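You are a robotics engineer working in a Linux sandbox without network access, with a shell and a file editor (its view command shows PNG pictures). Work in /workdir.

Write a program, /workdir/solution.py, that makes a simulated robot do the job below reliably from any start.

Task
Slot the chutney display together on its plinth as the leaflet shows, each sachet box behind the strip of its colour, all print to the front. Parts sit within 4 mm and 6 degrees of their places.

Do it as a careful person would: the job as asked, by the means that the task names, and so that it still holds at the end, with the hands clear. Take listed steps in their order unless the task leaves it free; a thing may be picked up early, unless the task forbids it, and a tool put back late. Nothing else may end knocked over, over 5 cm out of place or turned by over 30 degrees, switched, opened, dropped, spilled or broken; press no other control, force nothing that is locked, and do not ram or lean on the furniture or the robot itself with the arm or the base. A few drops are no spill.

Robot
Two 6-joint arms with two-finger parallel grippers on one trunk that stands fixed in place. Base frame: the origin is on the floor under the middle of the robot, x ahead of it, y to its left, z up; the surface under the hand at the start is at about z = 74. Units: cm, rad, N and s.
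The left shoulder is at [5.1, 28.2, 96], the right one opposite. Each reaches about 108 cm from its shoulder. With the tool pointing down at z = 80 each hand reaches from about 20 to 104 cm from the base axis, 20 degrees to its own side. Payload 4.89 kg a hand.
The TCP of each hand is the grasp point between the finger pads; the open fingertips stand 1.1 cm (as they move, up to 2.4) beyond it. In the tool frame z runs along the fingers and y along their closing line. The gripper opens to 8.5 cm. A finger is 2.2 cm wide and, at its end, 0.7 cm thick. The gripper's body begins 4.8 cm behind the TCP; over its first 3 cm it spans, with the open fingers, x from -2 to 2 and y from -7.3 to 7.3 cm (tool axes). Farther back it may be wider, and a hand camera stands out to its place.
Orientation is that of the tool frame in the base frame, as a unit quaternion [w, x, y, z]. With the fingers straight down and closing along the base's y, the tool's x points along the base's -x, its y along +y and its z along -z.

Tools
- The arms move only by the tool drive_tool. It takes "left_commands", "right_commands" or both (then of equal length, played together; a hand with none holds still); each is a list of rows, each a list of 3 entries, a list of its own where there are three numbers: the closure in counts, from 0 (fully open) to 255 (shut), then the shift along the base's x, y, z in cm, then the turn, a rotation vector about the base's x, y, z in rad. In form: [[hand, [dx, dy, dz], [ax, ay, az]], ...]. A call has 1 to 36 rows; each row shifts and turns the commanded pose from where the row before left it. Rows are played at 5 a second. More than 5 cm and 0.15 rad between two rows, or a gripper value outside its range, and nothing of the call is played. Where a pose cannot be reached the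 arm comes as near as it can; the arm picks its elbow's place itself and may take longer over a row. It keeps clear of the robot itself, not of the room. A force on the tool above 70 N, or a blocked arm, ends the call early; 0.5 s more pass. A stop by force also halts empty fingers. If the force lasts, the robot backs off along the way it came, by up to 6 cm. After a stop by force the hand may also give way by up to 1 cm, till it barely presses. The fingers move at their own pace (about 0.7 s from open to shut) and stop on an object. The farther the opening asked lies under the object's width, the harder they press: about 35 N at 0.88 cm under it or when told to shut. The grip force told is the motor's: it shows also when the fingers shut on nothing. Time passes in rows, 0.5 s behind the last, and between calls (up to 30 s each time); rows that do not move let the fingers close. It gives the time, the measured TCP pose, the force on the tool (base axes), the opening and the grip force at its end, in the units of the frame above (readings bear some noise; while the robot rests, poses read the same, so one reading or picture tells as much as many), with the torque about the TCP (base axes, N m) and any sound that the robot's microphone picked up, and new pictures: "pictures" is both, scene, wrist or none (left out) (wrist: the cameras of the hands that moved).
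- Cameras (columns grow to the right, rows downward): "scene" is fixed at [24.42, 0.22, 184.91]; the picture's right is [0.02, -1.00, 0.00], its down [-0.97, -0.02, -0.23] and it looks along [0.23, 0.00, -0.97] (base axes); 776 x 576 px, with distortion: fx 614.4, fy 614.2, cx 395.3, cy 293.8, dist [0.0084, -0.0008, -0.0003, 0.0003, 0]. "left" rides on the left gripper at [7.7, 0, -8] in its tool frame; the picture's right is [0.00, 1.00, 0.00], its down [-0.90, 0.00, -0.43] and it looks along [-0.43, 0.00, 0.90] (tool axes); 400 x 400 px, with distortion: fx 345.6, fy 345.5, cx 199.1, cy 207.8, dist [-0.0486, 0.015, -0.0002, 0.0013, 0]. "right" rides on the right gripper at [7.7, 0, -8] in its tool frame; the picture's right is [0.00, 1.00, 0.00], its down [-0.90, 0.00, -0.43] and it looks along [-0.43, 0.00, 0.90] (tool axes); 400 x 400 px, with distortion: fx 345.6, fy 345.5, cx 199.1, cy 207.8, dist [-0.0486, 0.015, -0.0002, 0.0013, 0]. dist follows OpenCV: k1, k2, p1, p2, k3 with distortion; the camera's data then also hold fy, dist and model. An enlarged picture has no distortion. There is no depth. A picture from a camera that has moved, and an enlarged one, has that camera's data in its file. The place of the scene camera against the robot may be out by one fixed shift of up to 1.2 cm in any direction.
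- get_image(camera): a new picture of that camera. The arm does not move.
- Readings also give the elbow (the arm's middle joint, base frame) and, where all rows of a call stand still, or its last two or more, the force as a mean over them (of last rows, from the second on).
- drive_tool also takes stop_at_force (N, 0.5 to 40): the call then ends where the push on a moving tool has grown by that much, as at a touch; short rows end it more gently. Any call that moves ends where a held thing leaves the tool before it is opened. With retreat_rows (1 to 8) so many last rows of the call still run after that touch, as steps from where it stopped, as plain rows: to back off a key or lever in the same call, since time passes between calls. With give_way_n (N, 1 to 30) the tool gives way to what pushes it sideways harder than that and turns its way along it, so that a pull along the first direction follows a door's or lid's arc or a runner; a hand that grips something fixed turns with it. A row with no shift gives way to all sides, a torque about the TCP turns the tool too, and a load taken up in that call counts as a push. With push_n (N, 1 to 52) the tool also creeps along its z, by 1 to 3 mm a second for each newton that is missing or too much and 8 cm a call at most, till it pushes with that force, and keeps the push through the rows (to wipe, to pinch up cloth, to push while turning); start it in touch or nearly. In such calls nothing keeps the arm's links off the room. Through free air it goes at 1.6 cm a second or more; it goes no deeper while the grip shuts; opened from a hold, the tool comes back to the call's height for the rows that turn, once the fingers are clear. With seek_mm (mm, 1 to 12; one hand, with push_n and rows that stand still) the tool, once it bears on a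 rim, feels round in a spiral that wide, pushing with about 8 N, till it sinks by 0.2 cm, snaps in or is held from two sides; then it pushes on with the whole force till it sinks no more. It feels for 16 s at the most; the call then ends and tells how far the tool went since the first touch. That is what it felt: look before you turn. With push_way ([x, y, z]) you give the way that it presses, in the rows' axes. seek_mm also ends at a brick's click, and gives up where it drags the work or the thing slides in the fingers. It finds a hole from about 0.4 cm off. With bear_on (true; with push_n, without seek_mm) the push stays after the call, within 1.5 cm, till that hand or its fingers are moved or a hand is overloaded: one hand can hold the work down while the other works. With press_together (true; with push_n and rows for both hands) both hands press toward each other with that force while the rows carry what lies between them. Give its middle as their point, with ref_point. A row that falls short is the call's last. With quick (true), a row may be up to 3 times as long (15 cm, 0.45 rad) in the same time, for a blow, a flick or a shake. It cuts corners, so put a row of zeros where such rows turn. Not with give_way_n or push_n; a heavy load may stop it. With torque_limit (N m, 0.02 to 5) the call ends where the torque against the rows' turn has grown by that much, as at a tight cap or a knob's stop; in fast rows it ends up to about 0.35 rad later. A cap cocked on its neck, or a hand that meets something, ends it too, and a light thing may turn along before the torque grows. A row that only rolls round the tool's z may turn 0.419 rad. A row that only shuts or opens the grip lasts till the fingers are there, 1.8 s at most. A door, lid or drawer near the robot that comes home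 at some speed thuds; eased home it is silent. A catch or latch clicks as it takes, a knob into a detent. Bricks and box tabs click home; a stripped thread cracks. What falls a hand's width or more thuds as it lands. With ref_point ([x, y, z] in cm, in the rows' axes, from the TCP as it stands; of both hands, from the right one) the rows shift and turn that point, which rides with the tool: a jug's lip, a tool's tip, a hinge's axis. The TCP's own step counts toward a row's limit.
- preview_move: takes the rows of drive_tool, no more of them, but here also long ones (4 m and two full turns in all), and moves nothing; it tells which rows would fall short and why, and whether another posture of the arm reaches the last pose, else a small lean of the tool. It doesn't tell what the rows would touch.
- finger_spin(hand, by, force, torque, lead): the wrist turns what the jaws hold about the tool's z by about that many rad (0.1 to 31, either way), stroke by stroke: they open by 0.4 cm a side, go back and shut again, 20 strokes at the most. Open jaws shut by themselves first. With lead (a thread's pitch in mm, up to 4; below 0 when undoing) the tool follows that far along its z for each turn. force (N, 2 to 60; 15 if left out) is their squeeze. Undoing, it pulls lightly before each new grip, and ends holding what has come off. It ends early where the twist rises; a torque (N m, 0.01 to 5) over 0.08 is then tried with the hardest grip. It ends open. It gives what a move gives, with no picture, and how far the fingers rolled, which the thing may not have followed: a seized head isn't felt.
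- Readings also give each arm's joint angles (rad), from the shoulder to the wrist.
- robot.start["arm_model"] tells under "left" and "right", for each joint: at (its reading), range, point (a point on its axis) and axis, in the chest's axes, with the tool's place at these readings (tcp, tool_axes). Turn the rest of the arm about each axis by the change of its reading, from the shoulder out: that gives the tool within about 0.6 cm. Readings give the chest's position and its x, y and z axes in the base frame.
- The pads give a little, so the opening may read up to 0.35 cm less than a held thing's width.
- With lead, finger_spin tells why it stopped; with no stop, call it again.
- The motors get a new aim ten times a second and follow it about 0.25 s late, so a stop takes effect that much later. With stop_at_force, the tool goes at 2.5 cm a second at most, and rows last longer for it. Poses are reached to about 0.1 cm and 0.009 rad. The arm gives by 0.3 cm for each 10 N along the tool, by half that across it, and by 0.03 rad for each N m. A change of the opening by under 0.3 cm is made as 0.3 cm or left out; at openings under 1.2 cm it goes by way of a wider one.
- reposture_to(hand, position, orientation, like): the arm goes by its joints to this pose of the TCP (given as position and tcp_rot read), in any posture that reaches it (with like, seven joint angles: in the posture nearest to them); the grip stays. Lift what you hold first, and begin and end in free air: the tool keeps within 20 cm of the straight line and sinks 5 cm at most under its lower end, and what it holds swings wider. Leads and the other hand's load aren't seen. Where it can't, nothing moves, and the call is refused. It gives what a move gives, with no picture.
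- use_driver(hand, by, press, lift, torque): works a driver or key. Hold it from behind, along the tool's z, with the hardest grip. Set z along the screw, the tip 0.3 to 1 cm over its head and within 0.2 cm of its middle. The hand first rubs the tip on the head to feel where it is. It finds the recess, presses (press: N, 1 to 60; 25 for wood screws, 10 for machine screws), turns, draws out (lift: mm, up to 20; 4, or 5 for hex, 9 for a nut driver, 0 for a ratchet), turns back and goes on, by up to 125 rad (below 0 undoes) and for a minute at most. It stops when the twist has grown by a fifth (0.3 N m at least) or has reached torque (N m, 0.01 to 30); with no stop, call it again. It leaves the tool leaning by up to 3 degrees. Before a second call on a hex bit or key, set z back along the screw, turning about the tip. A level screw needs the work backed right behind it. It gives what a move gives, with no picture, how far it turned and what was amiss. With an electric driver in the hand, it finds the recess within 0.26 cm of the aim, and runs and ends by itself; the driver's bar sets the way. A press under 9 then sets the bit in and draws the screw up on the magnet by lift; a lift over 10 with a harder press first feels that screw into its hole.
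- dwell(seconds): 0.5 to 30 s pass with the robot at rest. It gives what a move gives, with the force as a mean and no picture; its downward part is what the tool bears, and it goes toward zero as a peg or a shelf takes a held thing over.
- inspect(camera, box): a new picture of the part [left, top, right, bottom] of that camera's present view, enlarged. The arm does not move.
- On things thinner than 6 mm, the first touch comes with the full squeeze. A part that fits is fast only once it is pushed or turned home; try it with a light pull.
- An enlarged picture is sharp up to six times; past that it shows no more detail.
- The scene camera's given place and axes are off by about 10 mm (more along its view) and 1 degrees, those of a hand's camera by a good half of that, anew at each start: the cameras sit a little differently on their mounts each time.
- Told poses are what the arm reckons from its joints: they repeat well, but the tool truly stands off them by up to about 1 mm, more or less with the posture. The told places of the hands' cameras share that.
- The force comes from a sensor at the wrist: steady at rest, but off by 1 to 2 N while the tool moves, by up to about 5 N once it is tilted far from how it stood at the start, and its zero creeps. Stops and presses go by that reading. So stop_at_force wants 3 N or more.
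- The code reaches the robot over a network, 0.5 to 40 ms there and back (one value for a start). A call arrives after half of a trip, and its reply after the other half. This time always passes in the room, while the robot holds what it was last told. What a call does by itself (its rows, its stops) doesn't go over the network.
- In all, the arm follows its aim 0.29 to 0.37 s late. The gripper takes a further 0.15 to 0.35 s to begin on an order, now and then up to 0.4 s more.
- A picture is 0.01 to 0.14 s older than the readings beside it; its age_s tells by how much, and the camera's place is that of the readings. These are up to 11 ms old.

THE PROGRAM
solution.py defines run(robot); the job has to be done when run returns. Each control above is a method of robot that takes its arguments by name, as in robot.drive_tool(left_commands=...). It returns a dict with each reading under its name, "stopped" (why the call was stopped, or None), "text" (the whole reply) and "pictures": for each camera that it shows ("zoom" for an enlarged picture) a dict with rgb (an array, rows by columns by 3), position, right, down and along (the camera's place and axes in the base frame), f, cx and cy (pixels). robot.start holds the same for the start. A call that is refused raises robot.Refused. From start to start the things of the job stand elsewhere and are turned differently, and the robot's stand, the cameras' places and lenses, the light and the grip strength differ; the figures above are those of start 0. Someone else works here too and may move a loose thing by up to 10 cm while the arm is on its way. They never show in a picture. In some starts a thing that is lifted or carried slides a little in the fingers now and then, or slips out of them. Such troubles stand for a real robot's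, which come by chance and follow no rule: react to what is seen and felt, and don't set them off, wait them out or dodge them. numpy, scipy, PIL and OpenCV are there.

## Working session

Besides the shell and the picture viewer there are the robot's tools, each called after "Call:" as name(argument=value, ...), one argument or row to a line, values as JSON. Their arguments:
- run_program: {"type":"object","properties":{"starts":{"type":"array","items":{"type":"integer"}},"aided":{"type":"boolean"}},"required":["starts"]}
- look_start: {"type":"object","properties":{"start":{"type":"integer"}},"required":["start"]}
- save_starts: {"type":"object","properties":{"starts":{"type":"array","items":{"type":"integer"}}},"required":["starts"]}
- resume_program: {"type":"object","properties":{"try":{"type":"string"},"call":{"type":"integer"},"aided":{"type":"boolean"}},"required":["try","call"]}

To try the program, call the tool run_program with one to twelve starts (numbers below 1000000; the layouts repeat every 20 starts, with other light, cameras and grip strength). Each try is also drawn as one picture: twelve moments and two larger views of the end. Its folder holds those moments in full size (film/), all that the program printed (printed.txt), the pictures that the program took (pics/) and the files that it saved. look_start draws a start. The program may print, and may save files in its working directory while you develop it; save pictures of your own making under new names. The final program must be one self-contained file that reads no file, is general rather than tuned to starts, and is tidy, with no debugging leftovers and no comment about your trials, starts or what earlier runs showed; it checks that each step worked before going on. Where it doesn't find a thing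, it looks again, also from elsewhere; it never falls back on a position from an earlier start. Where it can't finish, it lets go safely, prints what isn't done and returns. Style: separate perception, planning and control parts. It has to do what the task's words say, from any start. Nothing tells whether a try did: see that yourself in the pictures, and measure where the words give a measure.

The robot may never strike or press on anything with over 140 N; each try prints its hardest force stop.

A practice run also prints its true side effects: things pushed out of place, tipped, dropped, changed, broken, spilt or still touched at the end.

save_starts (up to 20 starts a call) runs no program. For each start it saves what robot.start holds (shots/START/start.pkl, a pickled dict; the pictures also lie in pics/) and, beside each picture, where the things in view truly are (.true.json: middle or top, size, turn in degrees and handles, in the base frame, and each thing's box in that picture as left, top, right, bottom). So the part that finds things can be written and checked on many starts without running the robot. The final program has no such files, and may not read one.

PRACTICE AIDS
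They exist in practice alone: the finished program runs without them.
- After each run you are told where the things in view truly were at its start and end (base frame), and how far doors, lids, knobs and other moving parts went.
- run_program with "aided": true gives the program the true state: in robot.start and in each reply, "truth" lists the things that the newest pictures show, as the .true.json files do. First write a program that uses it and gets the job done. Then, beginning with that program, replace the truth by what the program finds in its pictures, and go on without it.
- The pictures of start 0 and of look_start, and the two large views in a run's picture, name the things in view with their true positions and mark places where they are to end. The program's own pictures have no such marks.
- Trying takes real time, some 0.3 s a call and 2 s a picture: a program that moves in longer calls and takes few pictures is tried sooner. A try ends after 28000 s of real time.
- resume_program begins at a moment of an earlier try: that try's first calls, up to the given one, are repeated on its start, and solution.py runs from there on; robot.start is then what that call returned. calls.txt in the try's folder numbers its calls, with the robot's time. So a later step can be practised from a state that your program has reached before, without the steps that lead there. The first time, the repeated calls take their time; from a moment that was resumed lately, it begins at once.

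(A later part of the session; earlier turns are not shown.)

```bash
cd /workdir; sed -n 322,516p src/60_job.py
```

```text
        raise Setback("the plinth was not found again")

    # ---- Picking up ----

    def choose(self, part):
        """The loose body to use for this part."""
        if not any(map(part.looks_like, self.loose + [stray.body for stray in self.strays])):
            self.survey(part)
        if not self.loose_like(part):
            raise Setback("it was not found")
        return min(self.loose_like(part), key=lambda body: body.centre[0])

    def reaches(self, arm, body, grasp):
        """Whether the arm can follow the grasp's way, with some reach to spare."""
        way = [body.pose @ T for T in grasp.way]
        return arm.can_reach(self.path_to(arm, body.pose @ grasp.ready) + way + [backed(way[-1], -1.5)])

    def grasp_for(self, arm, part, body):
        """The best grasp of a stored body that the arm can reach."""
        obstacles = [other for other in self.scene if other is not body]
        for grasp in plan_grasps(part.kind, body, self.place_of(part), obstacles, arm.side):
            if self.reaches(arm, body, grasp):
                return grasp
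        raise OutOfReach("no grasp of it has room and is in reach")

    def close_in(self, arm, body, grasp):
        """Brings the open fingers from just before the body to where they grip it."""
        log("grasp", show(body), "opening %.1f" % grasp.opening, "width %.1f" % grasp.width, grasp.tips, grasp.final, len(grasp.way), np.degrees(tool_angles(body.pose @ grasp.way[0])))  #DEV
        arm.set_opening(grasp.opening)
        arm.go([body.pose @ grasp.ready])
        if not arm.move([body.pose @ T for T in grasp.way], APPROACH, guard=6):
            raise Setback("the fingers touched something on their way in")

    def lift(self, arm, unloaded):
        """Lifts what has just been gripped clear of its holder. unloaded is the force from before the grip."""
        arm.check_load()
        gripped, axis = arm.aim, arm.load.origin[:3, 2]
        free = arm.move([shifted(gripped, 3 * (axis if axis[2] > 0.99 else UP))], APPROACH, guard=12)
        log("lifted", free, arm.force - unloaded, arm.width)  #DEV
        mishap(self, arm, "lifted")  #DEV
        arm.check_load()
        if not free or (unloaded - arm.force)[2] > HEAVIEST_PART:
            arm.move([gripped], CREEP, guard=12)
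            self.let_go(arm)
            raise Setback("it did not come free")

    def pick(self, arm, part, body):
        """Takes a part out of its holder."""
        wide = self.inspect(arm, part, body)
        grasp = self.grasp_for(arm, part, body)
        arm.set_opening(grasp.opening)
        self.travel(arm, [body.pose @ grasp.ready])
        wide.chain[0].loosen(OTHER_VIEW_PLAY)
        if body not in refit([wide, self.look(arm)], self.near(body), self.scene, (6, 4, 3, 2)):
            raise self.mislaid(part, body)
        grasp = self.grasp_for(arm, part, body)
        self.close_in(arm, body, grasp)
        unloaded = arm.force
        arm.grip(part, grasp, upright(*body.pose[:3, 3], yaw_of(body.pose)))
        self.loose.remove(body)
        self.lift(arm, unloaded)

    def rescue_plan(self, stray, body):
        """An arm and the best grasp in its reach for a stray part that lies like the body, or None."""
        grasps = plan_rescues(stray.part.kind, body, self.place_of(stray.part), self.site(stray.body), self.tried)
        for grasp in itertools.islice(grasps, 12):
            for arm in self.arms_for(body.centre):
                if self.reaches(arm, body, grasp):
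                    return arm, grasp
        return None

    def drag(self, stray):
        """Slides a stray part to where it can be gripped."""
        for start, end, moved in plan_drags(stray.body, self.site(stray.body)):
            arms = [arm for arm in self.arms_for(moved.centre) if arm.can_reach(self.path_to(arm, start) + [end])]
            log("   drag?", (end - start)[:3, 3], len(arms))  #DEV
            if arms and self.rescue_plan(stray, moved):
                arm = arms[0]
                arm.set_opening(0)
                self.descend(arm, raised(start, 1))
                stray.body, stray.views = moved, []
                arm.move([raised(start, -1)], CREEP, guard=3)
                log("touch", arm.pose[:3, 3] - start[:3, 3], arm.force)  #DEV
                arm.rub((end - start)[:3, 3], DRAG_FORCE)
                log("dragged", arm.pose[:3, 3] - start[:3, 3], arm.force)  #DEV
                arm.move([raised(arm.aim, 6)], APPROACH)
                return
        raise Setback("it lies where it cannot be gripped")

    def rescue(self, part, stray):
        """Takes up a stray part. Returns the arm that then holds it from above."""
        for _ in range(3):
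            for arm in (self.left, self.right):
                self.park(arm)
            plan = self.rescue_plan(stray, stray.body)
            if plan:
                break
            self.drag(stray)
            self.seek(stray)
            if not stray.views:
                raise Setback("it was not found again")
        else:
            raise Setback("it could not be slid to where it can be gripped")
        (arm, grasp), body = plan, stray.body
        self.tried.append(grasp)
        arm.set_opening(grasp.opening)
        self.descend(arm, body.pose @ grasp.ready)
        for view in stray.views:
            view.chain[0].loosen(OTHER_VIEW_PLAY)
        near = self.look(arm)
        matches = fit(stray.views + [near], [body], self.site(body).obstacles, (6, 4, 3, 2))
        dump("rescue", [near], matches); log("   support %.2f/%d" % support(matches, body, view=near), truth_error(self, body))  #DEV
        if coverage(near, body, self.scene, body.shape.coat) < 0.5:
            raise Setback("it was no longer where it had been seen")
        self.close_in(arm, body, grasp)
        unloaded = arm.force
        arm.grip(part, grasp, stray.home)
        self.strays.remove(stray)
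        self.lift(arm, unloaded)
        return arm if fit_to_set(grasp, self.place_of(part)) else self.hand_over(arm)

    def meeting(self, giver, taker):
        """The grasp by which the one hand takes the other's load, and the load's pose for that."""
        load = giver.load
        kind, tool = load.part.kind, inverse(load.in_hand)
        plans = plan_handovers(kind, load.grasp, tool, self.place_of(load.part), giver.side)
        for (grasp, T), spot in itertools.product(plans[:8], HANDOVER_SPOTS):
            goal = shifted(T, (*spot, self.floor + 1 - min(apply(T, kind.shape.corners)[:, 2].min(), -6)))
            if (giver.can_reach(up_and_over(giver.aim, goal @ tool))
                    and taker.can_reach([backed(goal @ grasp.ready, 6), goal @ grasp.grip])):
                return grasp, goal
        raise Setback("it could not be passed to the other hand")

    def hand_over(self, giver):
        """Passes the load to the other hand, which takes it by its top. Returns that arm."""
        load, taker = giver.load, self.other(giver)
        self.park(taker)
        grasp, goal = self.meeting(giver, taker)
        log("handover", grasp.tips, goal[:3, 3], np.degrees(tool_angles(goal @ grasp.grip)), np.degrees(tool_angles(goal @ inverse(load.in_hand))))  #DEV
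        self.carry(giver, goal)
        taker.set_opening(grasp.opening)
        taker.go([backed(goal @ grasp.ready, distance) for distance in (12, 6)])
        giver.check_load()
        own, other = self.look(giver), self.look(taker)
        follow_slide([other, own], load.body, self.scene)
        seen = Body(load.body.shape, load.body.colour, Joint(load.body.pose, HANDOVER_PLAY))
        matches = fit([other], [seen], self.scene, (10, 7, 5, 3, 2))
        dump("handover", [own, other], matches + [Matches(own, load.body, [], 2)]); log("   slide", pose6(load.body.chain[1].T), "seen", pose6(inverse(load.body.pose) @ seen.pose), "%.2f/%d" % support(matches, seen), truth_error(self, seen))  #DEV
        way = [seen.pose @ grasp.ready, seen.pose @ grasp.grip]
        if support(matches, seen)[0] > 0.5 and taker.move(way, APPROACH, guard=6):
            taker.grip(load.part, grasp, load.home)
            if taker.holding:
                giver.release(farther=12)
                self.park(giver)
                taker.check_load()
                return taker
            taker.release()
        taker.go([backed(taker.aim, 10)])
        self.park(taker)
        raise Setback("the other hand did not get hold of it")

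    # ---- Carrying and putting back ----

    def carry(self, arm, goal):
        """Brings the arm's load over everything to this pose."""
        tool = goal @ inverse(arm.load.in_hand)
        corners = swept(apply(arm.load.in_hand, arm.load.body.shape.corners), arm.aim, tool)
        top = highest_near(arm.aim[:3, 3], tool[:3, 3], np.linalg.norm(corners[:, :2], axis=1).max() + 3, self.scene)
        lowest = min(corners[:, 2].min(), swept(hand_points(0), arm.aim, tool)[:, 2].min())
        far = np.linalg.norm((tool - arm.aim)[:2, 3]) > 2 or np.linalg.norm(difference(arm.aim, tool)[3:]) > 0.15
        path = route(arm.aim, tool, max(top + 2.5, self.table + 22) - lowest) if far else up_and_over(arm.aim, tool)
        mishap(self, arm, "carry", path)  #DEV
        arrived = arm.move(path[:2], CARRY)
        arm.check_load()
        if not arrived:
            raise OutOfReach("it could not be carried there")
        arm.move([tool], APPROACH, guard=6)
        arm.check_load()

    def let_go(self, arm):
        """Opens the hand. Till its load has been seen again, it counts as a stray, which is returned."""
        load = arm.load
        body = Body(load.part.kind.shape, load.part.colour, Joint(arm.pose @ load.in_hand))
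        self.strays.append(Stray(load.part, body, load.home))
        arm.release()
        return self.strays[-1]

    def check_hold(self, arm):
        """Has the other arm look whether the load has slid in the fingers by more than its camera may be out."""
        watcher, body = self.other(arm), arm.load.body
        joint, before, expected = body.chain[1], body.chain[1].T, body.pose
        watcher.set_opening(FULLY_OPEN)
        with contextlib.suppress(OutOfReach):
            self.travel(watcher, watching_poses(watcher.side, arm.load.part, expected, -np.pi / 2, self.floor))
            views = [self.look(watcher), self.look(arm)]
```

```bash
cd /workdir; cat src/40_planning.py src/50_control.py
```

```text
# ======================================================================================
# Planning
# ======================================================================================

FULLY_OPEN = 8.53
POINTING_DOWN = pose(turn=(0, np.pi, 0))
CAMERA_PLACE = np.array([7.7, 0.0, -8.0])
CAMERA_SLANT = np.radians(25.5)  # between the camera's line of sight and the fingers
CAMERA = Shape([block((6.3, 10.5), (-2.0, 2.0), (-12.0, -6.8))], spacing=1.0)
WRIST_RADIUS = 6.5
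HOVER = 1.5  # a part is lined up this far over where it first touches the display
MOST_HEADING, MOST_TILT = np.radians(160), np.radians(56)
DRIVE_STEP = np.array([0.1, 0.1, 0.1, np.radians(0.5)])  # of x, y, z and heading


def finger_reach(opening):
    """How far the fingertips stand beyond the TCP."""
    return np.interp(opening, (3.5, 4.6, 5.8, FULLY_OPEN), (2.4, 2.25, 2.0, 1.2))


@functools.lru_cache(maxsize=None)
def gripper_shape(opening):
    """The gripper in the tool frame."""
    pad, tip = opening / 2, finger_reach(opening)
    knuckle, level = min(6.4 + 0.3 * pad, 7.2), -6.0 - 0.6 * pad
    finger = np.array([(pad, tip), (pad + 0.65, tip), (pad + 0.7, tip - 0.55), (pad + 1.3, tip - 0.7),
                       (pad + 1.3, tip - 3.6), (pad, tip - 3.6)])
    link = np.array([(pad, tip - 3.6), (pad + 1.3, tip - 3.6), (pad + 3.0, tip - 4.3), (knuckle, level),
                     (knuckle, level - 0.8), (3.5, -9.5), (0.4, -8.0)])
    prisms = [Prism(outline * (side, 1), 0, -half, half)
              for outline, half in ((finger, 1.1), (link, 1.95)) for side in (1, -1)]
    return Shape(prisms + [block((-2, 2), (-3, 3), (-7.5, -4.8)), block((-3.8, 3.8), (-4.3, 4.3), (-26, -7.5))])


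def hand_shapes(opening):
    return gripper_shape(round(opening, 1)), CAMERA


def hand_points(opening):
    return np.vstack([shape.points for shape in hand_shapes(opening)])


def backed(T, distance):
    """The tool pose drawn back along the fingers."""
    return T @ pose((0, 0, -distance))


def reach_ahead(tool, opening):
    """The greatest x that the hand or the wrist behind it comes to."""
    return max(apply(tool, hand_points(opening))[:, 0].max(), backed(tool, 30)[0, 3] + WRIST_RADIUS)


def tool_pose(position, heading=0.0, tilt=(0.0, 0.0)):
    """The tool pointing down with its camera looking along the heading, then tilted about a level axis."""
    return pose(position, (*tilt, 0)) @ upright(0, 0, 0, heading) @ POINTING_DOWN


def tool_angles(T):
    """The heading and the tilt of a tool pose, as one array."""
    axis = np.cross(-UP, T[:3, 2])
    tilt = axis / max(np.linalg.norm(axis), 1e-9) * np.arccos(np.clip(-T[2, 2], -1, 1))
    return np.r_[yaw_of(pose(turn=-tilt) @ T @ POINTING_DOWN), tilt[:2]]


def workable(T):
    """Whether the wrist is well within its range at this tool pose."""
    heading, *tilt = tool_angles(T)
    return abs(heading) < MOST_HEADING and np.linalg.norm(tilt) < MOST_TILT


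def viewpoint(target, heading, slant, distance, floor):
    """The tool pose whose camera looks at the target, slanted from the vertical along the heading.

    It stands farther off than the distance where the fingers would else be lower than the floor.
    """
    across = np.array([np.sin(heading), -np.cos(heading)])
    T = tool_pose((0, 0, 0), heading, across * (slant - CAMERA_SLANT))
    sight = np.array([np.sin(slant) * np.cos(heading), np.sin(slant) * np.sin(heading), -np.cos(slant)])
    from_camera = -T[:3, :3] @ CAMERA_PLACE
    distance = max(distance, (floor + 2 - target[2] - from_camera[2]) / np.cos(slant))
    return shifted(T, target - distance * sight + from_camera)


def inspection_poses(body, floor):
    """Tool poses that show a part's top and one of its long faces, best first."""
    heading = wrap(2 * yaw_of(body.pose) + np.pi) / 2
    choices = ((0, 22), (0, 16), (0, -20), (40, 25), (-40, 25), (90, 10), (-90, 10))
    return [viewpoint(body.centre, heading + np.radians(turn), np.radians(slant), 34, floor) for turn, slant in choices]


def watching_poses(side, part, place, plinth_yaw, floor):
    """Tool poses from which the arm on this side sees a part go into its place, best first."""
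    target = apply(place, part.kind.shape.centre * (1, 1, 0.6)) + 0.5 * part.kind.entry * UP
    slant = np.radians(58 if part.kind in (HEADERS, FLAGS) else 50)
    angles = (72, 85, 95) if part.kind is RIBS else (48, 60, 72, 85)
    return [viewpoint(target, plinth_yaw + np.pi / 2 - side * np.radians(angle), slant - steeper, distance, floor)
            for distance, steeper in ((42, 0), (48, 0), (38, 0.2)) for angle in angles]


def by_corner(shape, depth, play):
    """The poses, relative to its seat, by which a board goes into a groove hardly longer than itself.

    It goes in by one corner, well inside the groove, is slid up to the groove's end and only then is levelled.
    """
    corner, end = np.array([shape.lower[0], 0, 0]), -0.15 - play
    stages = ((0.25 + play, HOVER, 2.5), (0.25 + play, 0.5, 2.5), (0.25 + play, -0.55, 2.5), (end, -0.55, 2.5),
              (end, -0.55, 0), (0, -0.1 - depth, 0))
    return [pose(corner + (x, 0, depth + z), (0, -np.radians(tip), 0)) @ pose(-corner) for x, z, tip in stages]


def way_in(kind):
    """The poses, relative to its place, by which a part goes in: from where it hovers to just below its seat.

    A tread comes down well in front of the next step and is then moved back.
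    """
    if kind is RIBS:
        return by_corner(RIB, kind.entry, 0.0)
    front = -0.6 if kind is TREADS else 0
    return [pose((0, y, z)) for y, z in ((front, kind.entry + HOVER), (0, kind.entry + 0.5), (0, -0.1))]


def way_home(kind):
    """The same for the holder in which the part came."""
    if kind in (STRIPS, HEADERS):
        return by_corner(kind.shape, STAND_TOP - kind.rest, 0.1)
    return [pose((0, 0, z)) for z in (kind.sunk + HOVER, kind.sunk + 0.5, 0)]


def nearest_first(bodies, spot):
    return sorted(bodies, key=lambda body: np.linalg.norm(body.centre - spot))


def highest_near(start, end, radius, obstacles):
    """The highest point of the obstacles within a radius of a level path."""
    way = end[:2] - start[:2]
    highest = -np.inf
    for body in obstacles:
        points = apply(body.pose, body.shape.points)
        share = np.clip((points[:, :2] - start[:2]) @ way / max(way @ way, 1e-9), 0, 1)
        near = np.linalg.norm(points[:, :2] - start[:2] - share[:, None] * way, axis=1) < radius
        highest = points[near, 2].max(initial=highest)
    return highest


def route(start, goal, height):
    """Poses that lead up to the height, across at no less than that, and down to the goal."""
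    return [raised(T, max(height - T[2, 3], 0)) for T in (start, goal)] + [goal]


def up_and_over(start, goal):
    """The route that makes its level move at the height of its higher end."""
    return route(start, goal, max(start[2, 3], goal[2, 3]))


def whole_steps(start, goal):
    """The tool pose nearest to the goal whose position and heading lie whole steps of the drive from the start's."""
    a, b = (np.r_[T[:3, 3], tool_angles(T)] for T in (start, goal))
    b[:4] = a[:4] + np.round((b - a)[:4] / DRIVE_STEP) * DRIVE_STEP
    return tool_pose(b[:3], b[3], b[4:])


def steps_between(start, goal, pace, turn):
    """Tool poses from start to goal, at most `pace` and `turn` apart; the heading never passes the wrist's limit."""
    a, b = (np.r_[T[:3, 3], tool_angles(T)] for T in (start, goal))
    count = int(np.ceil(max(np.linalg.norm((b - a)[:3]) / pace, np.linalg.norm((b - a)[3:]) / turn) - 1e-6))
    return [tool_pose(p[:3], p[3], p[4:]) for p in np.linspace(a, b, count + 1)[1:]]


def swept(points, start, goal):
    """Where points given in the tool frame lie, from the TCP, while the tool turns from one pose to the other."""
    return np.vstack([points @ T[:3, :3].T for T in [start, goal] + steps_between(start, goal, np.inf, 0.3)])


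# ======================================================================================
# Control
# ======================================================================================

TRAVEL, CARRY, APPROACH, CREEP = 4.5, 3.0, 0.5, 0.25  # cm a row
COUNTS_PER_CM = 255 / FULLY_OPEN
MOST_ROWS = 36


class Setback(Exception):
    """A step did not work out."""


class OutOfReach(Setback):
    """An arm cannot get to where a step needs it."""


@dataclass
class Load:
    """A part in the hand."""
    part: Part
    body: Body          # rides with the tool
    grasp: Grasp
    origin: np.ndarray  # where it was gripped
    home: np.ndarray    # where it stood in its holder

    @property
    def in_hand(self):
        return chain_pose(self.body.chain[1:])


class Arm:
    """One arm with its gripper and its camera. Both arms share the dict of readings."""

    def __init__(self, robot, readings, name):
        self.robot, self.readings, self.name = robot, readings, name
        self.side = 1 if name == "left" else -1
        self.aim = self.pose
        self.closure = 0
        self.load, self.lost_hold = None, False
        self.mount = Joint(np.eye(4))
        self.tint = None
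        self.first_view = View(robot.start["pictures"][name], self.mount)
        self.first_pose = self.pose

    @property
    def pose(self):
        w, x, y, z = self.readings[f"{self.name}_tcp_rot"]
        return pose(self.readings[f"{self.name}_position"], Rotation.from_quat([x, y, z, w]).as_rotvec())

    @property
    def width(self):
        return self.readings[f"{self.name}_width"]

    @property
    def force(self):
        return np.array(self.readings[f"{self.name}_contact_force"])

    @property
    def holding(self):
        """Whether the fingers press on something as wide as the load."""
        width = self.load.grasp.width
        pressing = self.readings[f"{self.name}_grip_force"] > 2 and not self.lost_hold
        return pressing and 0.4 * width < self.width < width + 0.3

    def check_load(self):
        """Takes the load's body along to where the tool is, and makes sure that it is still held."""
        self.load.body.chain[0].T = self.pose
        if not self.holding:
            raise Setback("it slipped out of the fingers")

    def grip(self, part, grasp, home):
        """Shuts the fingers on a part, which becomes the load."""
        self.set_opening(grasp.width - part.kind.squeeze_across(grasp.width))
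        body = held(part, self.pose, inverse(grasp.grip))
        self.load = Load(part, body, grasp, body.pose, home)
        if not self.holding:
            self.wait(2)
        log("gripped", self.width, self.readings[f"{self.name}_grip_force"], self.force)  #DEV

    def release(self, farther=3.0):
        """Opens the fingers a little and draws them back off the load."""
        load, self.load = self.load, None
        self.set_opening(max(load.grasp.width, self.width) + load.part.kind.slack)
        self.move([backed(self.aim, load.grasp.depth + farther)], APPROACH, guard=8)

    def carrying(self, in_hand, goal):
        """The tool pose that brings a held part's foot to the goal's with no further turn."""
        return shifted(self.aim, (goal - self.pose @ in_hand)[:3, 3])

    def _rows(self, goals, pace, turn):
        rows, last = [], self.aim
        for goal in goals:
            for step in steps_between(last, whole_steps(last, goal), pace, turn):
                rows.append([self.closure, (step - last)[:3, 3].tolist(), turn_of(step @ inverse(last)).tolist()])
                last = step
        return rows, last

    def _still(self, count):
        return [[self.closure, [0, 0, 0], [0, 0, 0]]] * count

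    def _play(self, rows, **options):
        for first in range(0, len(rows), MOST_ROWS):
            try:
                reply = self.robot.drive_tool(**{f"{self.name}_commands": rows[first:first + MOST_ROWS]}, **options)
            except self.robot.Refused as refusal:
                raise Setback(f"a move was refused ({refusal})")
            self.readings.update(reply)
            if reply["stopped"]:
                self.lost_hold |= "left the tool" in reply["stopped"]
                log(self.name, "stopped:", reply["stopped"][:70], reply[f"{self.name}_position"], reply[f"{self.name}_contact_force"], self.width)  #DEV
                return False
        return True

    def can_reach(self, goals):
        rows, _ = self._rows(goals, pace=60, turn=0.8)
        text = rows and self.robot.preview_move(**{f"{self.name}_commands": rows})["text"]  #DEV
        if rows and "short" in text: log("   preview", self.name, goals[-1][:3, 3], np.degrees(tool_angles(goals[-1])), text[:330].replace("\n", " "))  #DEV
        return not rows or "short" not in text  #DEV
        return not rows or "short" not in self.robot.preview_move(**{f"{self.name}_commands": rows})["text"]

    def move(self, goals, pace=TRAVEL, guard=None):
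        """Goes through the poses, stopping at a touch of `guard` N. Returns whether it got to the last."""
        rows, last = self._rows(goals, pace, turn=0.12)
        if not rows:
            return True
        finished = self._play(rows + self._still(2), **({"stop_at_force": guard} if guard else {}))
        miss = difference(last, self.pose)
        shift, turn = np.linalg.norm(miss[:3]), np.linalg.norm(miss[3:])
        # The tilt is carried on from the command, so that the drive's rounding of it does not add up.
        sent, reached = tool_angles(last), tool_angles(self.pose)
        if finished and (shift >= 0.6 or turn >= 0.03): log("SHORT", self.name, miss, self.readings["text"][:420].replace("\n", " "))  #DEV
        tilt = sent[1:] if np.linalg.norm((sent - reached)[1:]) < DRIVE_STEP[3] else reached[1:]
        self.aim = tool_pose(self.pose[:3, 3], reached[0], tilt)
        return finished and shift < 0.6 and turn < 0.03

    def feel_in(self, force):
        """Presses down and feels round in a small spiral for the opening."""
        self._play(self._still(2), push_n=force, push_way=[0, 0, -1], seek_mm=3)
        log("feel", self.readings["text"][:self.readings["text"].find("time")][:300].replace("\n", " "), self.pose[:3, 3] - self.aim[:3, 3])  #DEV
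        self.aim = shifted(self.aim, (self.pose - self.aim)[:3, 3])

    def rub(self, shift, force):
        """Moves the tool sideways while it presses along its fingers."""
        rows, _ = self._rows([shifted(self.aim, shift)], APPROACH, turn=0.12)
        self._play(rows + self._still(2), push_n=force)
        self.aim = shifted(self.aim, (self.pose - self.aim)[:3, 3])

    def go(self, goals, pace=TRAVEL):
        """A move through free air, which has to arrive."""
        if not self.move(goals, pace):
            raise Setback(f"the {self.name} arm did not get where it was sent")

    def set_opening(self, opening):
        closure = int(np.clip(round((FULLY_OPEN - opening) * COUNTS_PER_CM), 0, 255))
        if closure != self.closure:
            self.closure, self.lost_hold = closure, False
            self._play(self._still(2))

    def wait(self, seconds):
        self.readings.update(self.robot.dwell(seconds=seconds))

    def outline(self):
        """The gripper as a body that may hide things."""
        return Body(gripper_shape(round(max(self.width, 0), 1)), None, Joint(self.pose))

    def picture(self, points=None):
        """A new picture, enlarged on the points if these fill only a part of it."""
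        if points is not None:
            pixels = self.first_view.project(apply(self.first_pose @ inverse(self.pose), points))
            size = self.first_view.size
            half = max(np.ptp(pixels, axis=0).max() / 2 + 18, 70)
            if half < 0.43 * size.min():
                middle = np.clip((pixels.min(0) + pixels.max(0)) / 2, half, size - half)
                box = [int(value) for value in np.r_[middle - half, middle + half]]
                return truth_note(self.robot.inspect(camera=self.name, box=box))["pictures"]["zoom"]  #DEV
                return self.robot.inspect(camera=self.name, box=box)["pictures"]["zoom"]
        return truth_note(self.robot.get_image(camera=self.name))["pictures"][self.name]  #DEV
        return self.robot.get_image(camera=self.name)["pictures"][self.name]
```

```bash
cd /workdir; cat src/45_grasps.py
```

```text
# ---- Grasps ----

SHIFTS = (0, 2.2, -2.2)  # of a grip along the part
SHALLOW_BITE, DEEP_BITE = 1.4, 3.0
REGRASP_COST = 2.0
MOST_OVERSTEP = 18.0
PITCHES = ((0, 0.25, 0), (0, -0.25, 0))  # turns of the hand about the line in which its fingers close
LEANS = ((0.1, 0, 0), (-0.1, 0, 0))      # and about the part's length

# Where a part that lies on its face can be gripped across: points between the pads, closing direction, width.
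CROSSWISE = {
    RIBS: ([(-8.6, 0, 2.95)], UP, 5.9),
    STRIPS: ([(x, 0, 3.0) for x in (-9.2, -4.5, 4.5, 9.2)], UP, 6.0),
    BOXES: ([(x, 0, 2.8) for x in (-5, -2.2, 2.2, 5)], UP, 5.6),
    FLAGS: ([(0, 0, z) for z in (7, 9, 11)], np.array([1.0, 0, 0]), 0.8),
}


@dataclass(frozen=True, eq=False)
class Grasp:
    """A way to take a part. Its poses are the tool's, in the part's frame."""
    way: list         # by which the open fingers come to the part as it lies
    grip: np.ndarray  # once the part is held
    width: float      # of the part between the pads
    opening: float    # of the fingers on their way
    depth: float      # how far the part stands up between them
    cost: float       # how much worse it is than the plainest grasp
    final: bool       # whether the part can be set into its place so

    @property
    def ready(self):
        return backed(self.way[0], self.depth + 2.5)

    @property
    def tips(self):
        return apply(self.grip, finger_reach(self.width) * UP)


def pinch(tips, along, across, width):
    """The tool pose with its fingertips at a point, pointing along one direction and closing across the other."""
    return pose_from_axes(tips - finger_reach(width) * along, np.cross(across, along), across, along)


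def grasps_from_above(kind, shifts=(0,), lift=0.0):
    """The usual grasps, with the camera over either end. For tight rows there are narrower ones too."""
    ways = [(kind.width + 2.2, 0, 0)]  # opening, step aside, lean about the part's length
    if kind is BOXES:
        ways = [(3.9, 0, 0)] + [(3.3, aside, 0) for aside in (0, -0.1, 0.1)]
    elif kind is TREADS:
        ways = [(5.9, 0, 0)] + [(5.4, 0, lean) for lean in (0, 0.1, -0.1)]
    x, y, z = np.add(kind.grip, lift * UP)
    depth = (STEP_HEIGHTS[-1] + BOARD if kind is RIBS else kind.shape.upper[2]) - z
    for rank, (opening, aside, lean) in enumerate(ways):
        for shift, end in itertools.product((0,) if kind is FLAGS else shifts, (1, -1)):
            tips = pose((shift + (x * end if x < 0 else x), y, z), (lean, 0, 0))
            grip = tips @ pinch(np.zeros(3), -UP, (0, -end, 0), kind.width)
            yield Grasp([shifted(grip, (0, aside, 0))], grip, kind.width, opening, depth,
                        0.1 * (rank + abs(shift)), True)


def slanted(kind, grasps, turns):
    """Variants of grasps from above with the hand tipped, for where the arm has no room for the plain ones."""
    part = Body(kind.shape, None)
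    for grasp, turn in itertools.product(grasps, turns):
        T = pose(grasp.tips, turn) @ pose(-grasp.tips)
        if min(gaps(T @ grasp.way[0], grasp.opening, [part])) > 0.05:
            yield replace(grasp, way=[T @ grasp.way[0]], grip=T @ grasp.grip, cost=grasp.cost + 0.4)


def grasps_by_faces(shape):
    """Grasps of a flat part by its two faces, from all round its outline."""
    size = shape.upper - shape.lower
    normal, width = np.eye(3)[size.argmin()], size.min()
    for angle, offset in itertools.product(np.arange(8) * np.pi / 4, (0, 2.2, -2.2, 4.5, -4.5, 7, -7, 9, -9)):
        along = Rotation.from_rotvec(angle * normal).apply((1, 0, 0))
        beside = np.cross(normal, along)
        line = shape.centre + offset * beside + np.arange(-16, 16, 0.1)[:, None] * along
        line = line[shape.distance(line) < 0.05]
        for bite, side in itertools.product((DEEP_BITE, SHALLOW_BITE) if len(line) else (), (1, -1)):
            tips = line[0] + bite * along
            pad = np.array([tips - a * along + b * beside for a in (0.1, 0.6, 1.1) for b in (-0.9, -0.3, 0.3, 0.9)])
            if np.mean(shape.distance(pad) < 0.05) > 0.7:
                grip = pinch(tips, along, side * normal, width)
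                cost = 0.06 * np.linalg.norm(tips - shape.centre) + 0.2 * (DEEP_BITE - bite)
                for extra in (2.0, 1.1):
                    yield Grasp([grip], grip, width, width + extra, bite, cost + 0.3 * (2.0 - extra), False)


def grasps_by_edges(kind):
    """Grasps across a part's breadth, from over either face."""
    points, across, width = CROSSWISE[kind]
    length = np.cross((0, 1, 0), across)
    leans = (0, 0.15, -0.15, 0.3, -0.3) if kind in (RIBS, STRIPS) else (0,)
    for point, face, side, beyond, lean in itertools.product(points, (1, -1), (1, -1), (1.05, 0.25, 0.1), leans):
        along = np.array([0.0, face, 0.0])
        grip = pose(point, lean * length) @ pinch(beyond * along, along, side * across, width)
        cost = 0.06 * np.linalg.norm(point - kind.shape.centre) + 2 * abs(lean) + 0.1 / (0.1 + beyond)
        yield Grasp([grip], grip, width, width + 1.4, beyond + kind.shape.thickness / 2, cost, False)


def scoops(shape, grasp):
    """Variants of a shallow grasp by the faces for a board that lies too flat for it.

    The fingers come in steeper than the board lies. The lower one raises the near edge till both are in line.
    """
    along, across = grasp.grip[:3, 2], grasp.grip[:3, 1]
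    for top, slant in itertools.product((1, -1), np.radians((20, 35, 45, 55))):
        near = grasp.tips - grasp.depth * along - top * across * BOARD / 2
        far = near + along * ((shape.points - near) @ along).max()
        arc = [pose(far, angle * top * np.cross(across, along)) @ pose(-far) for angle in np.linspace(0, slant, 6)]
        opening = (BOARD + grasp.depth * np.sin(slant)) / np.cos(slant) + 1
        last = arc[-1] @ grasp.grip @ pose((0, top * (opening - BOARD) / 2, 0))
        way = [shifted(last, apply(T, near) - apply(arc[-1], near)) for T in arc]
        yield Grasp([way[0] @ pose((0, -0.3 * top, 0))] + way, grasp.grip, BOARD, opening, grasp.depth,
                    grasp.cost + 0.5 + 1.5 * slant, along[2] < -0.99 and abs(near[0]) < 2.5)


@functools.lru_cache(maxsize=None)
def all_grasps(kind):
    """The grasps of a part that lies any way up. What a tread lies on is not known, so the tips stay above that."""
    shape = kind.shape
    grasps = list(grasps_from_above(kind, SHIFTS, -kind.grip[2] if kind is TREADS else 0.0))
    grasps += list(slanted(kind, grasps, PITCHES))
    by_faces = [] if kind is FLAGS else list(grasps_by_faces(shape))
    for grasp in by_faces:
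        plain = grasp.depth == SHALLOW_BITE and grasp.opening > 2 and np.abs(grasp.grip[:3, 2]).max() > 0.99
        if plain and kind in (STRIPS, HEADERS):
            grasps += scoops(shape, grasp)
    return grasps + by_faces + (list(grasps_by_edges(kind)) if kind in CROSSWISE else [])


def gaps(tool, opening, obstacles):
    """Yields how far the hand is from each obstacle."""
    for body, shape in itertools.product(obstacles, hand_shapes(opening)):
        yield gap(shape, tool, body.shape, body.pose)


def plan_grasps(kind, body, place, obstacles, side):
    """Yields ways for the arm on this side to take a stored body and set it at the place, best first.

    Of those with room enough, the plainest comes first, with the camera away from the other arm.
    """
    plain = list(grasps_from_above(kind))
    for grasps in (plain, slanted(kind, plain, LEANS + PITCHES if kind is TREADS else PITCHES)):
        rated = []
        for grasp in grasps:
            tool, set_down = body.pose @ grasp.way[0], place @ grasp.grip
            room = min(gaps(tool, grasp.opening, obstacles), default=np.inf)
            if room > 0.05 and workable(tool) and workable(set_down):
                rated.append(((-min(room, 0.3), round(grasp.cost, 2), side * set_down[1, 0] < -0.5), grasp))
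        yield from (grasp for _, grasp in sorted(rated, key=lambda entry: entry[0]))


def crowds(board, strip):
    """Whether a taller board leaves the hand no room to take the strip."""
    grasp = next(grasps_from_above(STRIPS))
    return min(gaps(strip.pose @ grasp.grip, grasp.opening, [board])) < 0.3


class Site:
    """The room in which a hand works: over the table and among known bodies.

    Other things may stand beyond its sides (the least and the greatest y), and a wall beyond its back.
    """

    def __init__(self, table, sides, back, obstacles):
        self.table, self.sides, self.back, self.obstacles = table, sides, back, obstacles

    def outside(self, points):
        """How far the points reach out at the sides."""
        return np.maximum(self.sides[0] - points[:, 1], points[:, 1] - self.sides[1]).max(initial=0)

    def overstep(self, tool, opening):
        """How far the low part of the hand reaches out at the sides; infinite where the arm passes the back."""
        if reach_ahead(tool, opening) > self.back:
            return np.inf
        points = apply(tool, hand_points(opening))
        return self.outside(points[points[:, 2] < self.table + 22])

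    def clear(self, tools, opening, margin, further=()):
        """Whether the hand keeps the margin at all these poses, from some further bodies too."""
        points = hand_points(opening)
        return all(apply(tool, points)[:, 2].min() > self.table + margin
                   and all(room > margin for room in gaps(tool, opening, [*further, *self.obstacles]))
                   for tool in tools)

    def allows(self, grasp, body, margin):
        """Whether the hand can come down to the body for this grasp, and shut."""
        way, ready = [body.pose @ T for T in grasp.way], body.pose @ grasp.ready
        coming = [way[0], backed(way[0], 1.5), ready] + [raised(ready, height) for height in (4, 9, 15)]
        return (self.clear(coming, grasp.opening, margin, [body]) and self.clear(way[2::2], grasp.opening, margin)
                and self.clear([backed(way[-1], 0.2)], grasp.width, 0.1))


def plan_rescues(kind, body, place, site, failed):
    """Yields grasps that have room by a body that lies any way up, best first. Failed ones count against their like."""
    rated = []
    for grasp in all_grasps(kind):
        tool = body.pose @ grasp.way[0]
        overstep = site.overstep(tool, grasp.opening)
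        if workable(tool) and overstep < MOST_OVERSTEP:
            cost = (grasp.cost + np.linalg.norm(tool_angles(tool)[1:]) + 0.25 * overstep
                    + REGRASP_COST * (not fit_to_set(grasp, place))
                    + sum(np.linalg.norm(grasp.tips - other.tips) < 3 for other in failed))
            rated += [(cost, 0.35, grasp), (cost + 0.7, 0.08, grasp)]
    for _, margin, grasp in sorted(rated, key=lambda entry: entry[0]):
        handovers = (plan_handovers(kind, grasp, grasp.grip, place, side) for side in (1, -1))
        if site.allows(grasp, body, margin) and (fit_to_set(grasp, place) or any(handovers)):
            yield grasp


def fit_to_set(grasp, place):
    return grasp.final and workable(place @ grasp.grip)


def plan_handovers(kind, grasp, tool, place, side):
    """Ways to pass on a part that the hand on this side holds with the tool at this pose in the part's frame.

    Each is the other hand's grasp, and the part's pose about the middle between the hands. These slant in
    from their own sides. The best comes first.
    """
    rated = []
    hand = [Body(shape, None, Joint(tool)) for shape in hand_shapes(grasp.width + 1.5)]
    for taking in grasps_from_above(kind, SHIFTS):
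        grip = taking.grip
        if taking.opening > kind.width + 1 and fit_to_set(taking, place) and 0.85 > tool[:3, 2] @ grip[:3, 2] > -0.37:
            room = min(min(gaps(backed(grip, distance), taking.opening, hand)) for distance in (0, 4))
            up = -unit(tool[:3, 2] + grip[:3, 2])
            left = side * unit(grip[:3, 2] - tool[:3, 2])
            middle = pose_from_axes((tool + grip)[:3, 3] / 2, np.cross(left, up), left, up)
            for turn in (0, 0.45, -0.45):
                T = upright(0, 0, 0, turn) @ inverse(middle)
                if room > 0.8 and workable(T @ tool) and workable(T @ grip):
                    rated.append((taking.cost + abs(turn) - 0.3 * min(room, 2.5), taking, T))
    return [entry[1:] for entry in sorted(rated, key=lambda entry: entry[0])]


def plan_drags(body, site):
    """Yields ways to slide a body along under the shut fingertips, the shortest first.

    Each is the tool's poses at the start and at the end, and the body as it then lies.
    """
    shape, T = body.shape, body.pose
    length = unit(T[:3, np.abs(T[2, :3]).argmin()] * (1, 1, 0))
    ways = [Rotation.from_rotvec(np.radians(angle) * UP).apply(length) for angle in (0, 180, 90, -90, 45, -45, 135, -135)]
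    points = apply(T, shape.points)
    under = np.array([[*body.centre[:2], points[:, 2].min() - 0.6]])
    plumb = body.centre + np.arange(12, -1, -0.05)[:, None] * UP
    tips = plumb[shape.distance(apply(inverse(T), plumb)).argmin()]

    def buried(spots):
        return sum((other.shape.distance(apply(inverse(other.pose), spots)) == 0).sum() for other in site.obstacles)

    for distance, way in itertools.product((3, 4.5, 6.5, 9, 12), ways):
        rubs = [buried(points + step * way + 0.25 * UP) for step in np.arange(0, distance + 0.1, 0.5)]
        if (max(rubs) > rubs[0] + 2 or buried(under + (distance + 1.5) * way) < buried(under)
                or site.outside(points + distance * way) > site.outside(points) + 1):
            continue
        for heading in np.radians((0, 90, -90, 45, -45)):
            start = backed(tool_pose(tips, heading), finger_reach(0))
            middle, end = (shifted(start, share * distance * way) for share in (0.5, 1))
            if site.overstep(end, 0) < 1 and site.clear([raised(start, 8), start, middle, end], 0, 0.1):
                yield start, end, Body(shape, body.colour, Joint(shifted(T, distance * way)))
                break
```

```bash
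cd /workdir; cat dev/lg.sh dev/sm.sh; for s in 30 31 33; do echo == $s; grep -n "SETBACK\|stopped" runs/042_start$s/log.txt | grep -v "push" | cut -c1-200 | head -20; done
```

```text
#!/bin/bash
# lg.sh run [from_time] [to_time]: compact log
grep -v "dump\|   tilt\|search\|checkpoint" /workdir/runs/$1/log.txt | awk -v a=${2:-0} -v b=${3:-99999} '$1>=a && $1<=b' | sed "s/['\"]//g; s/  */ /g" | cut -c1-${W:-200}
#!/bin/bash
# sm.sh run: only the notable lines
for r in "$@"; do for d in /workdir/runs/$r*; do echo "== $(basename $d): placed $(grep -c PLACED $d/log.txt), end $(tail -1 $d/log.txt | cut -c1-5)"; grep "stopped\|SETB\|hypoth\|NOTE" $d/log.txt | sed "s/['\"]//g; s/  */ /g; s/stopped in row//; s/the force on the tool//" | cut -c1-${W:-130} | head -${N:-14}; done; done
== 30
241:  577 right stopped: stopped in row 14 (right hand): the force on the tool changed by as mu [53.5, 3.81, 86.99] [-0.6, -0.2, 0.8] 2.64
322:  717 SETBACK header it did not sit in its place after letting go
== 31
146:  369 right stopped: stopped in row 10 (right hand): the held thing left the tool; the comm [64.33, -9.99, 99.06] [-0.7, -0.1, 0.4] 4.12
147:  369 SETBACK top tread it slipped out of the fingers
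167:  431 right stopped: stopped in row 1 (right hand): the held thing left the tool; the comma [62.61, -16.38, 77.99] [-0.8, -0.3, 1.7] 4.16
169:  431 SETBACK top tread it slipped out of the fingers
236:  597 left stopped: stopped in row 4 (left hand): the force on the tool changed by as much [77.51, 40.51, 90.33] [0.7, -0.2, 1.0] 0.47
393:  939 right stopped: stopped in row 12 (right hand): the force on the tool changed by as mu [58.82, -3.61, 92.9] [-0.6, -0.1, 2.4] 1.08
405:  966 right stopped: stopped in row 6 (right hand): the force on the tool changed by as muc [58.89, -3.51, 94.53] [-0.3, 0.4, 0.9] 1.08
423: 1001 right stopped: stopped in row 4 (right hand): the force on the tool changed by as muc [58.06, -3.68, 92.47] [3.7, -0.6, 0.7] 1.2
434: 1015 right stopped: stopped in row 4 (right hand): the force on the tool changed by as muc [57.89, -3.64, 92.73] [0.1, 0.5, 0.5] 1.12
435: 1017 right stopped: stopped in row 4 (right hand): the force on the tool changed by as muc [57.91, -3.56, 92.62] [0.6, -0.2, 1.4] 1.12
== 33
108:  300 SETBACK middle tread it was no longer where it had been seen
202:  511 left stopped: stopped in row 15 (left hand): the force on the tool changed by as muc [53.07, -0.46, 89.68] [0.6, 0.5, 1.4] 0.48
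279:  665 right stopped: stopped in row 14 (right hand): the force on the tool changed by as mu [55.98, -0.49, 91.53] [0.0, 0.0, 0.6] 2.67
326:  751 left stopped: stopped in row 15 (left hand): the force on the tool changed by as muc [65.14, -1.09, 103.45] [1.4, 0.0, 0.0] 0.52
328:  756 left stopped: stopped in row 2 (left hand): it sank and bears again, or is held from [65.14, -1.07, 101.45] [-0.4, 0.7, 1.2] 0.52
357:  812 right stopped: stopped in row 3 (right hand): the force on the tool changed by as muc [49.53, -12.45, 92.52] [0.6, -1.3, 0.1] 1.08
368:  826 right stopped: stopped in row 3 (right hand): the force on the tool changed by as muc [49.46, -12.49, 92.69] [0.0, -0.4, -0.3] 1.08
384:  843 right stopped: stopped in row 4 (right hand): the force on the tool changed by as muc [49.4, -12.4, 92.63] [0.2, -0.1, 0.5] 1.08
```

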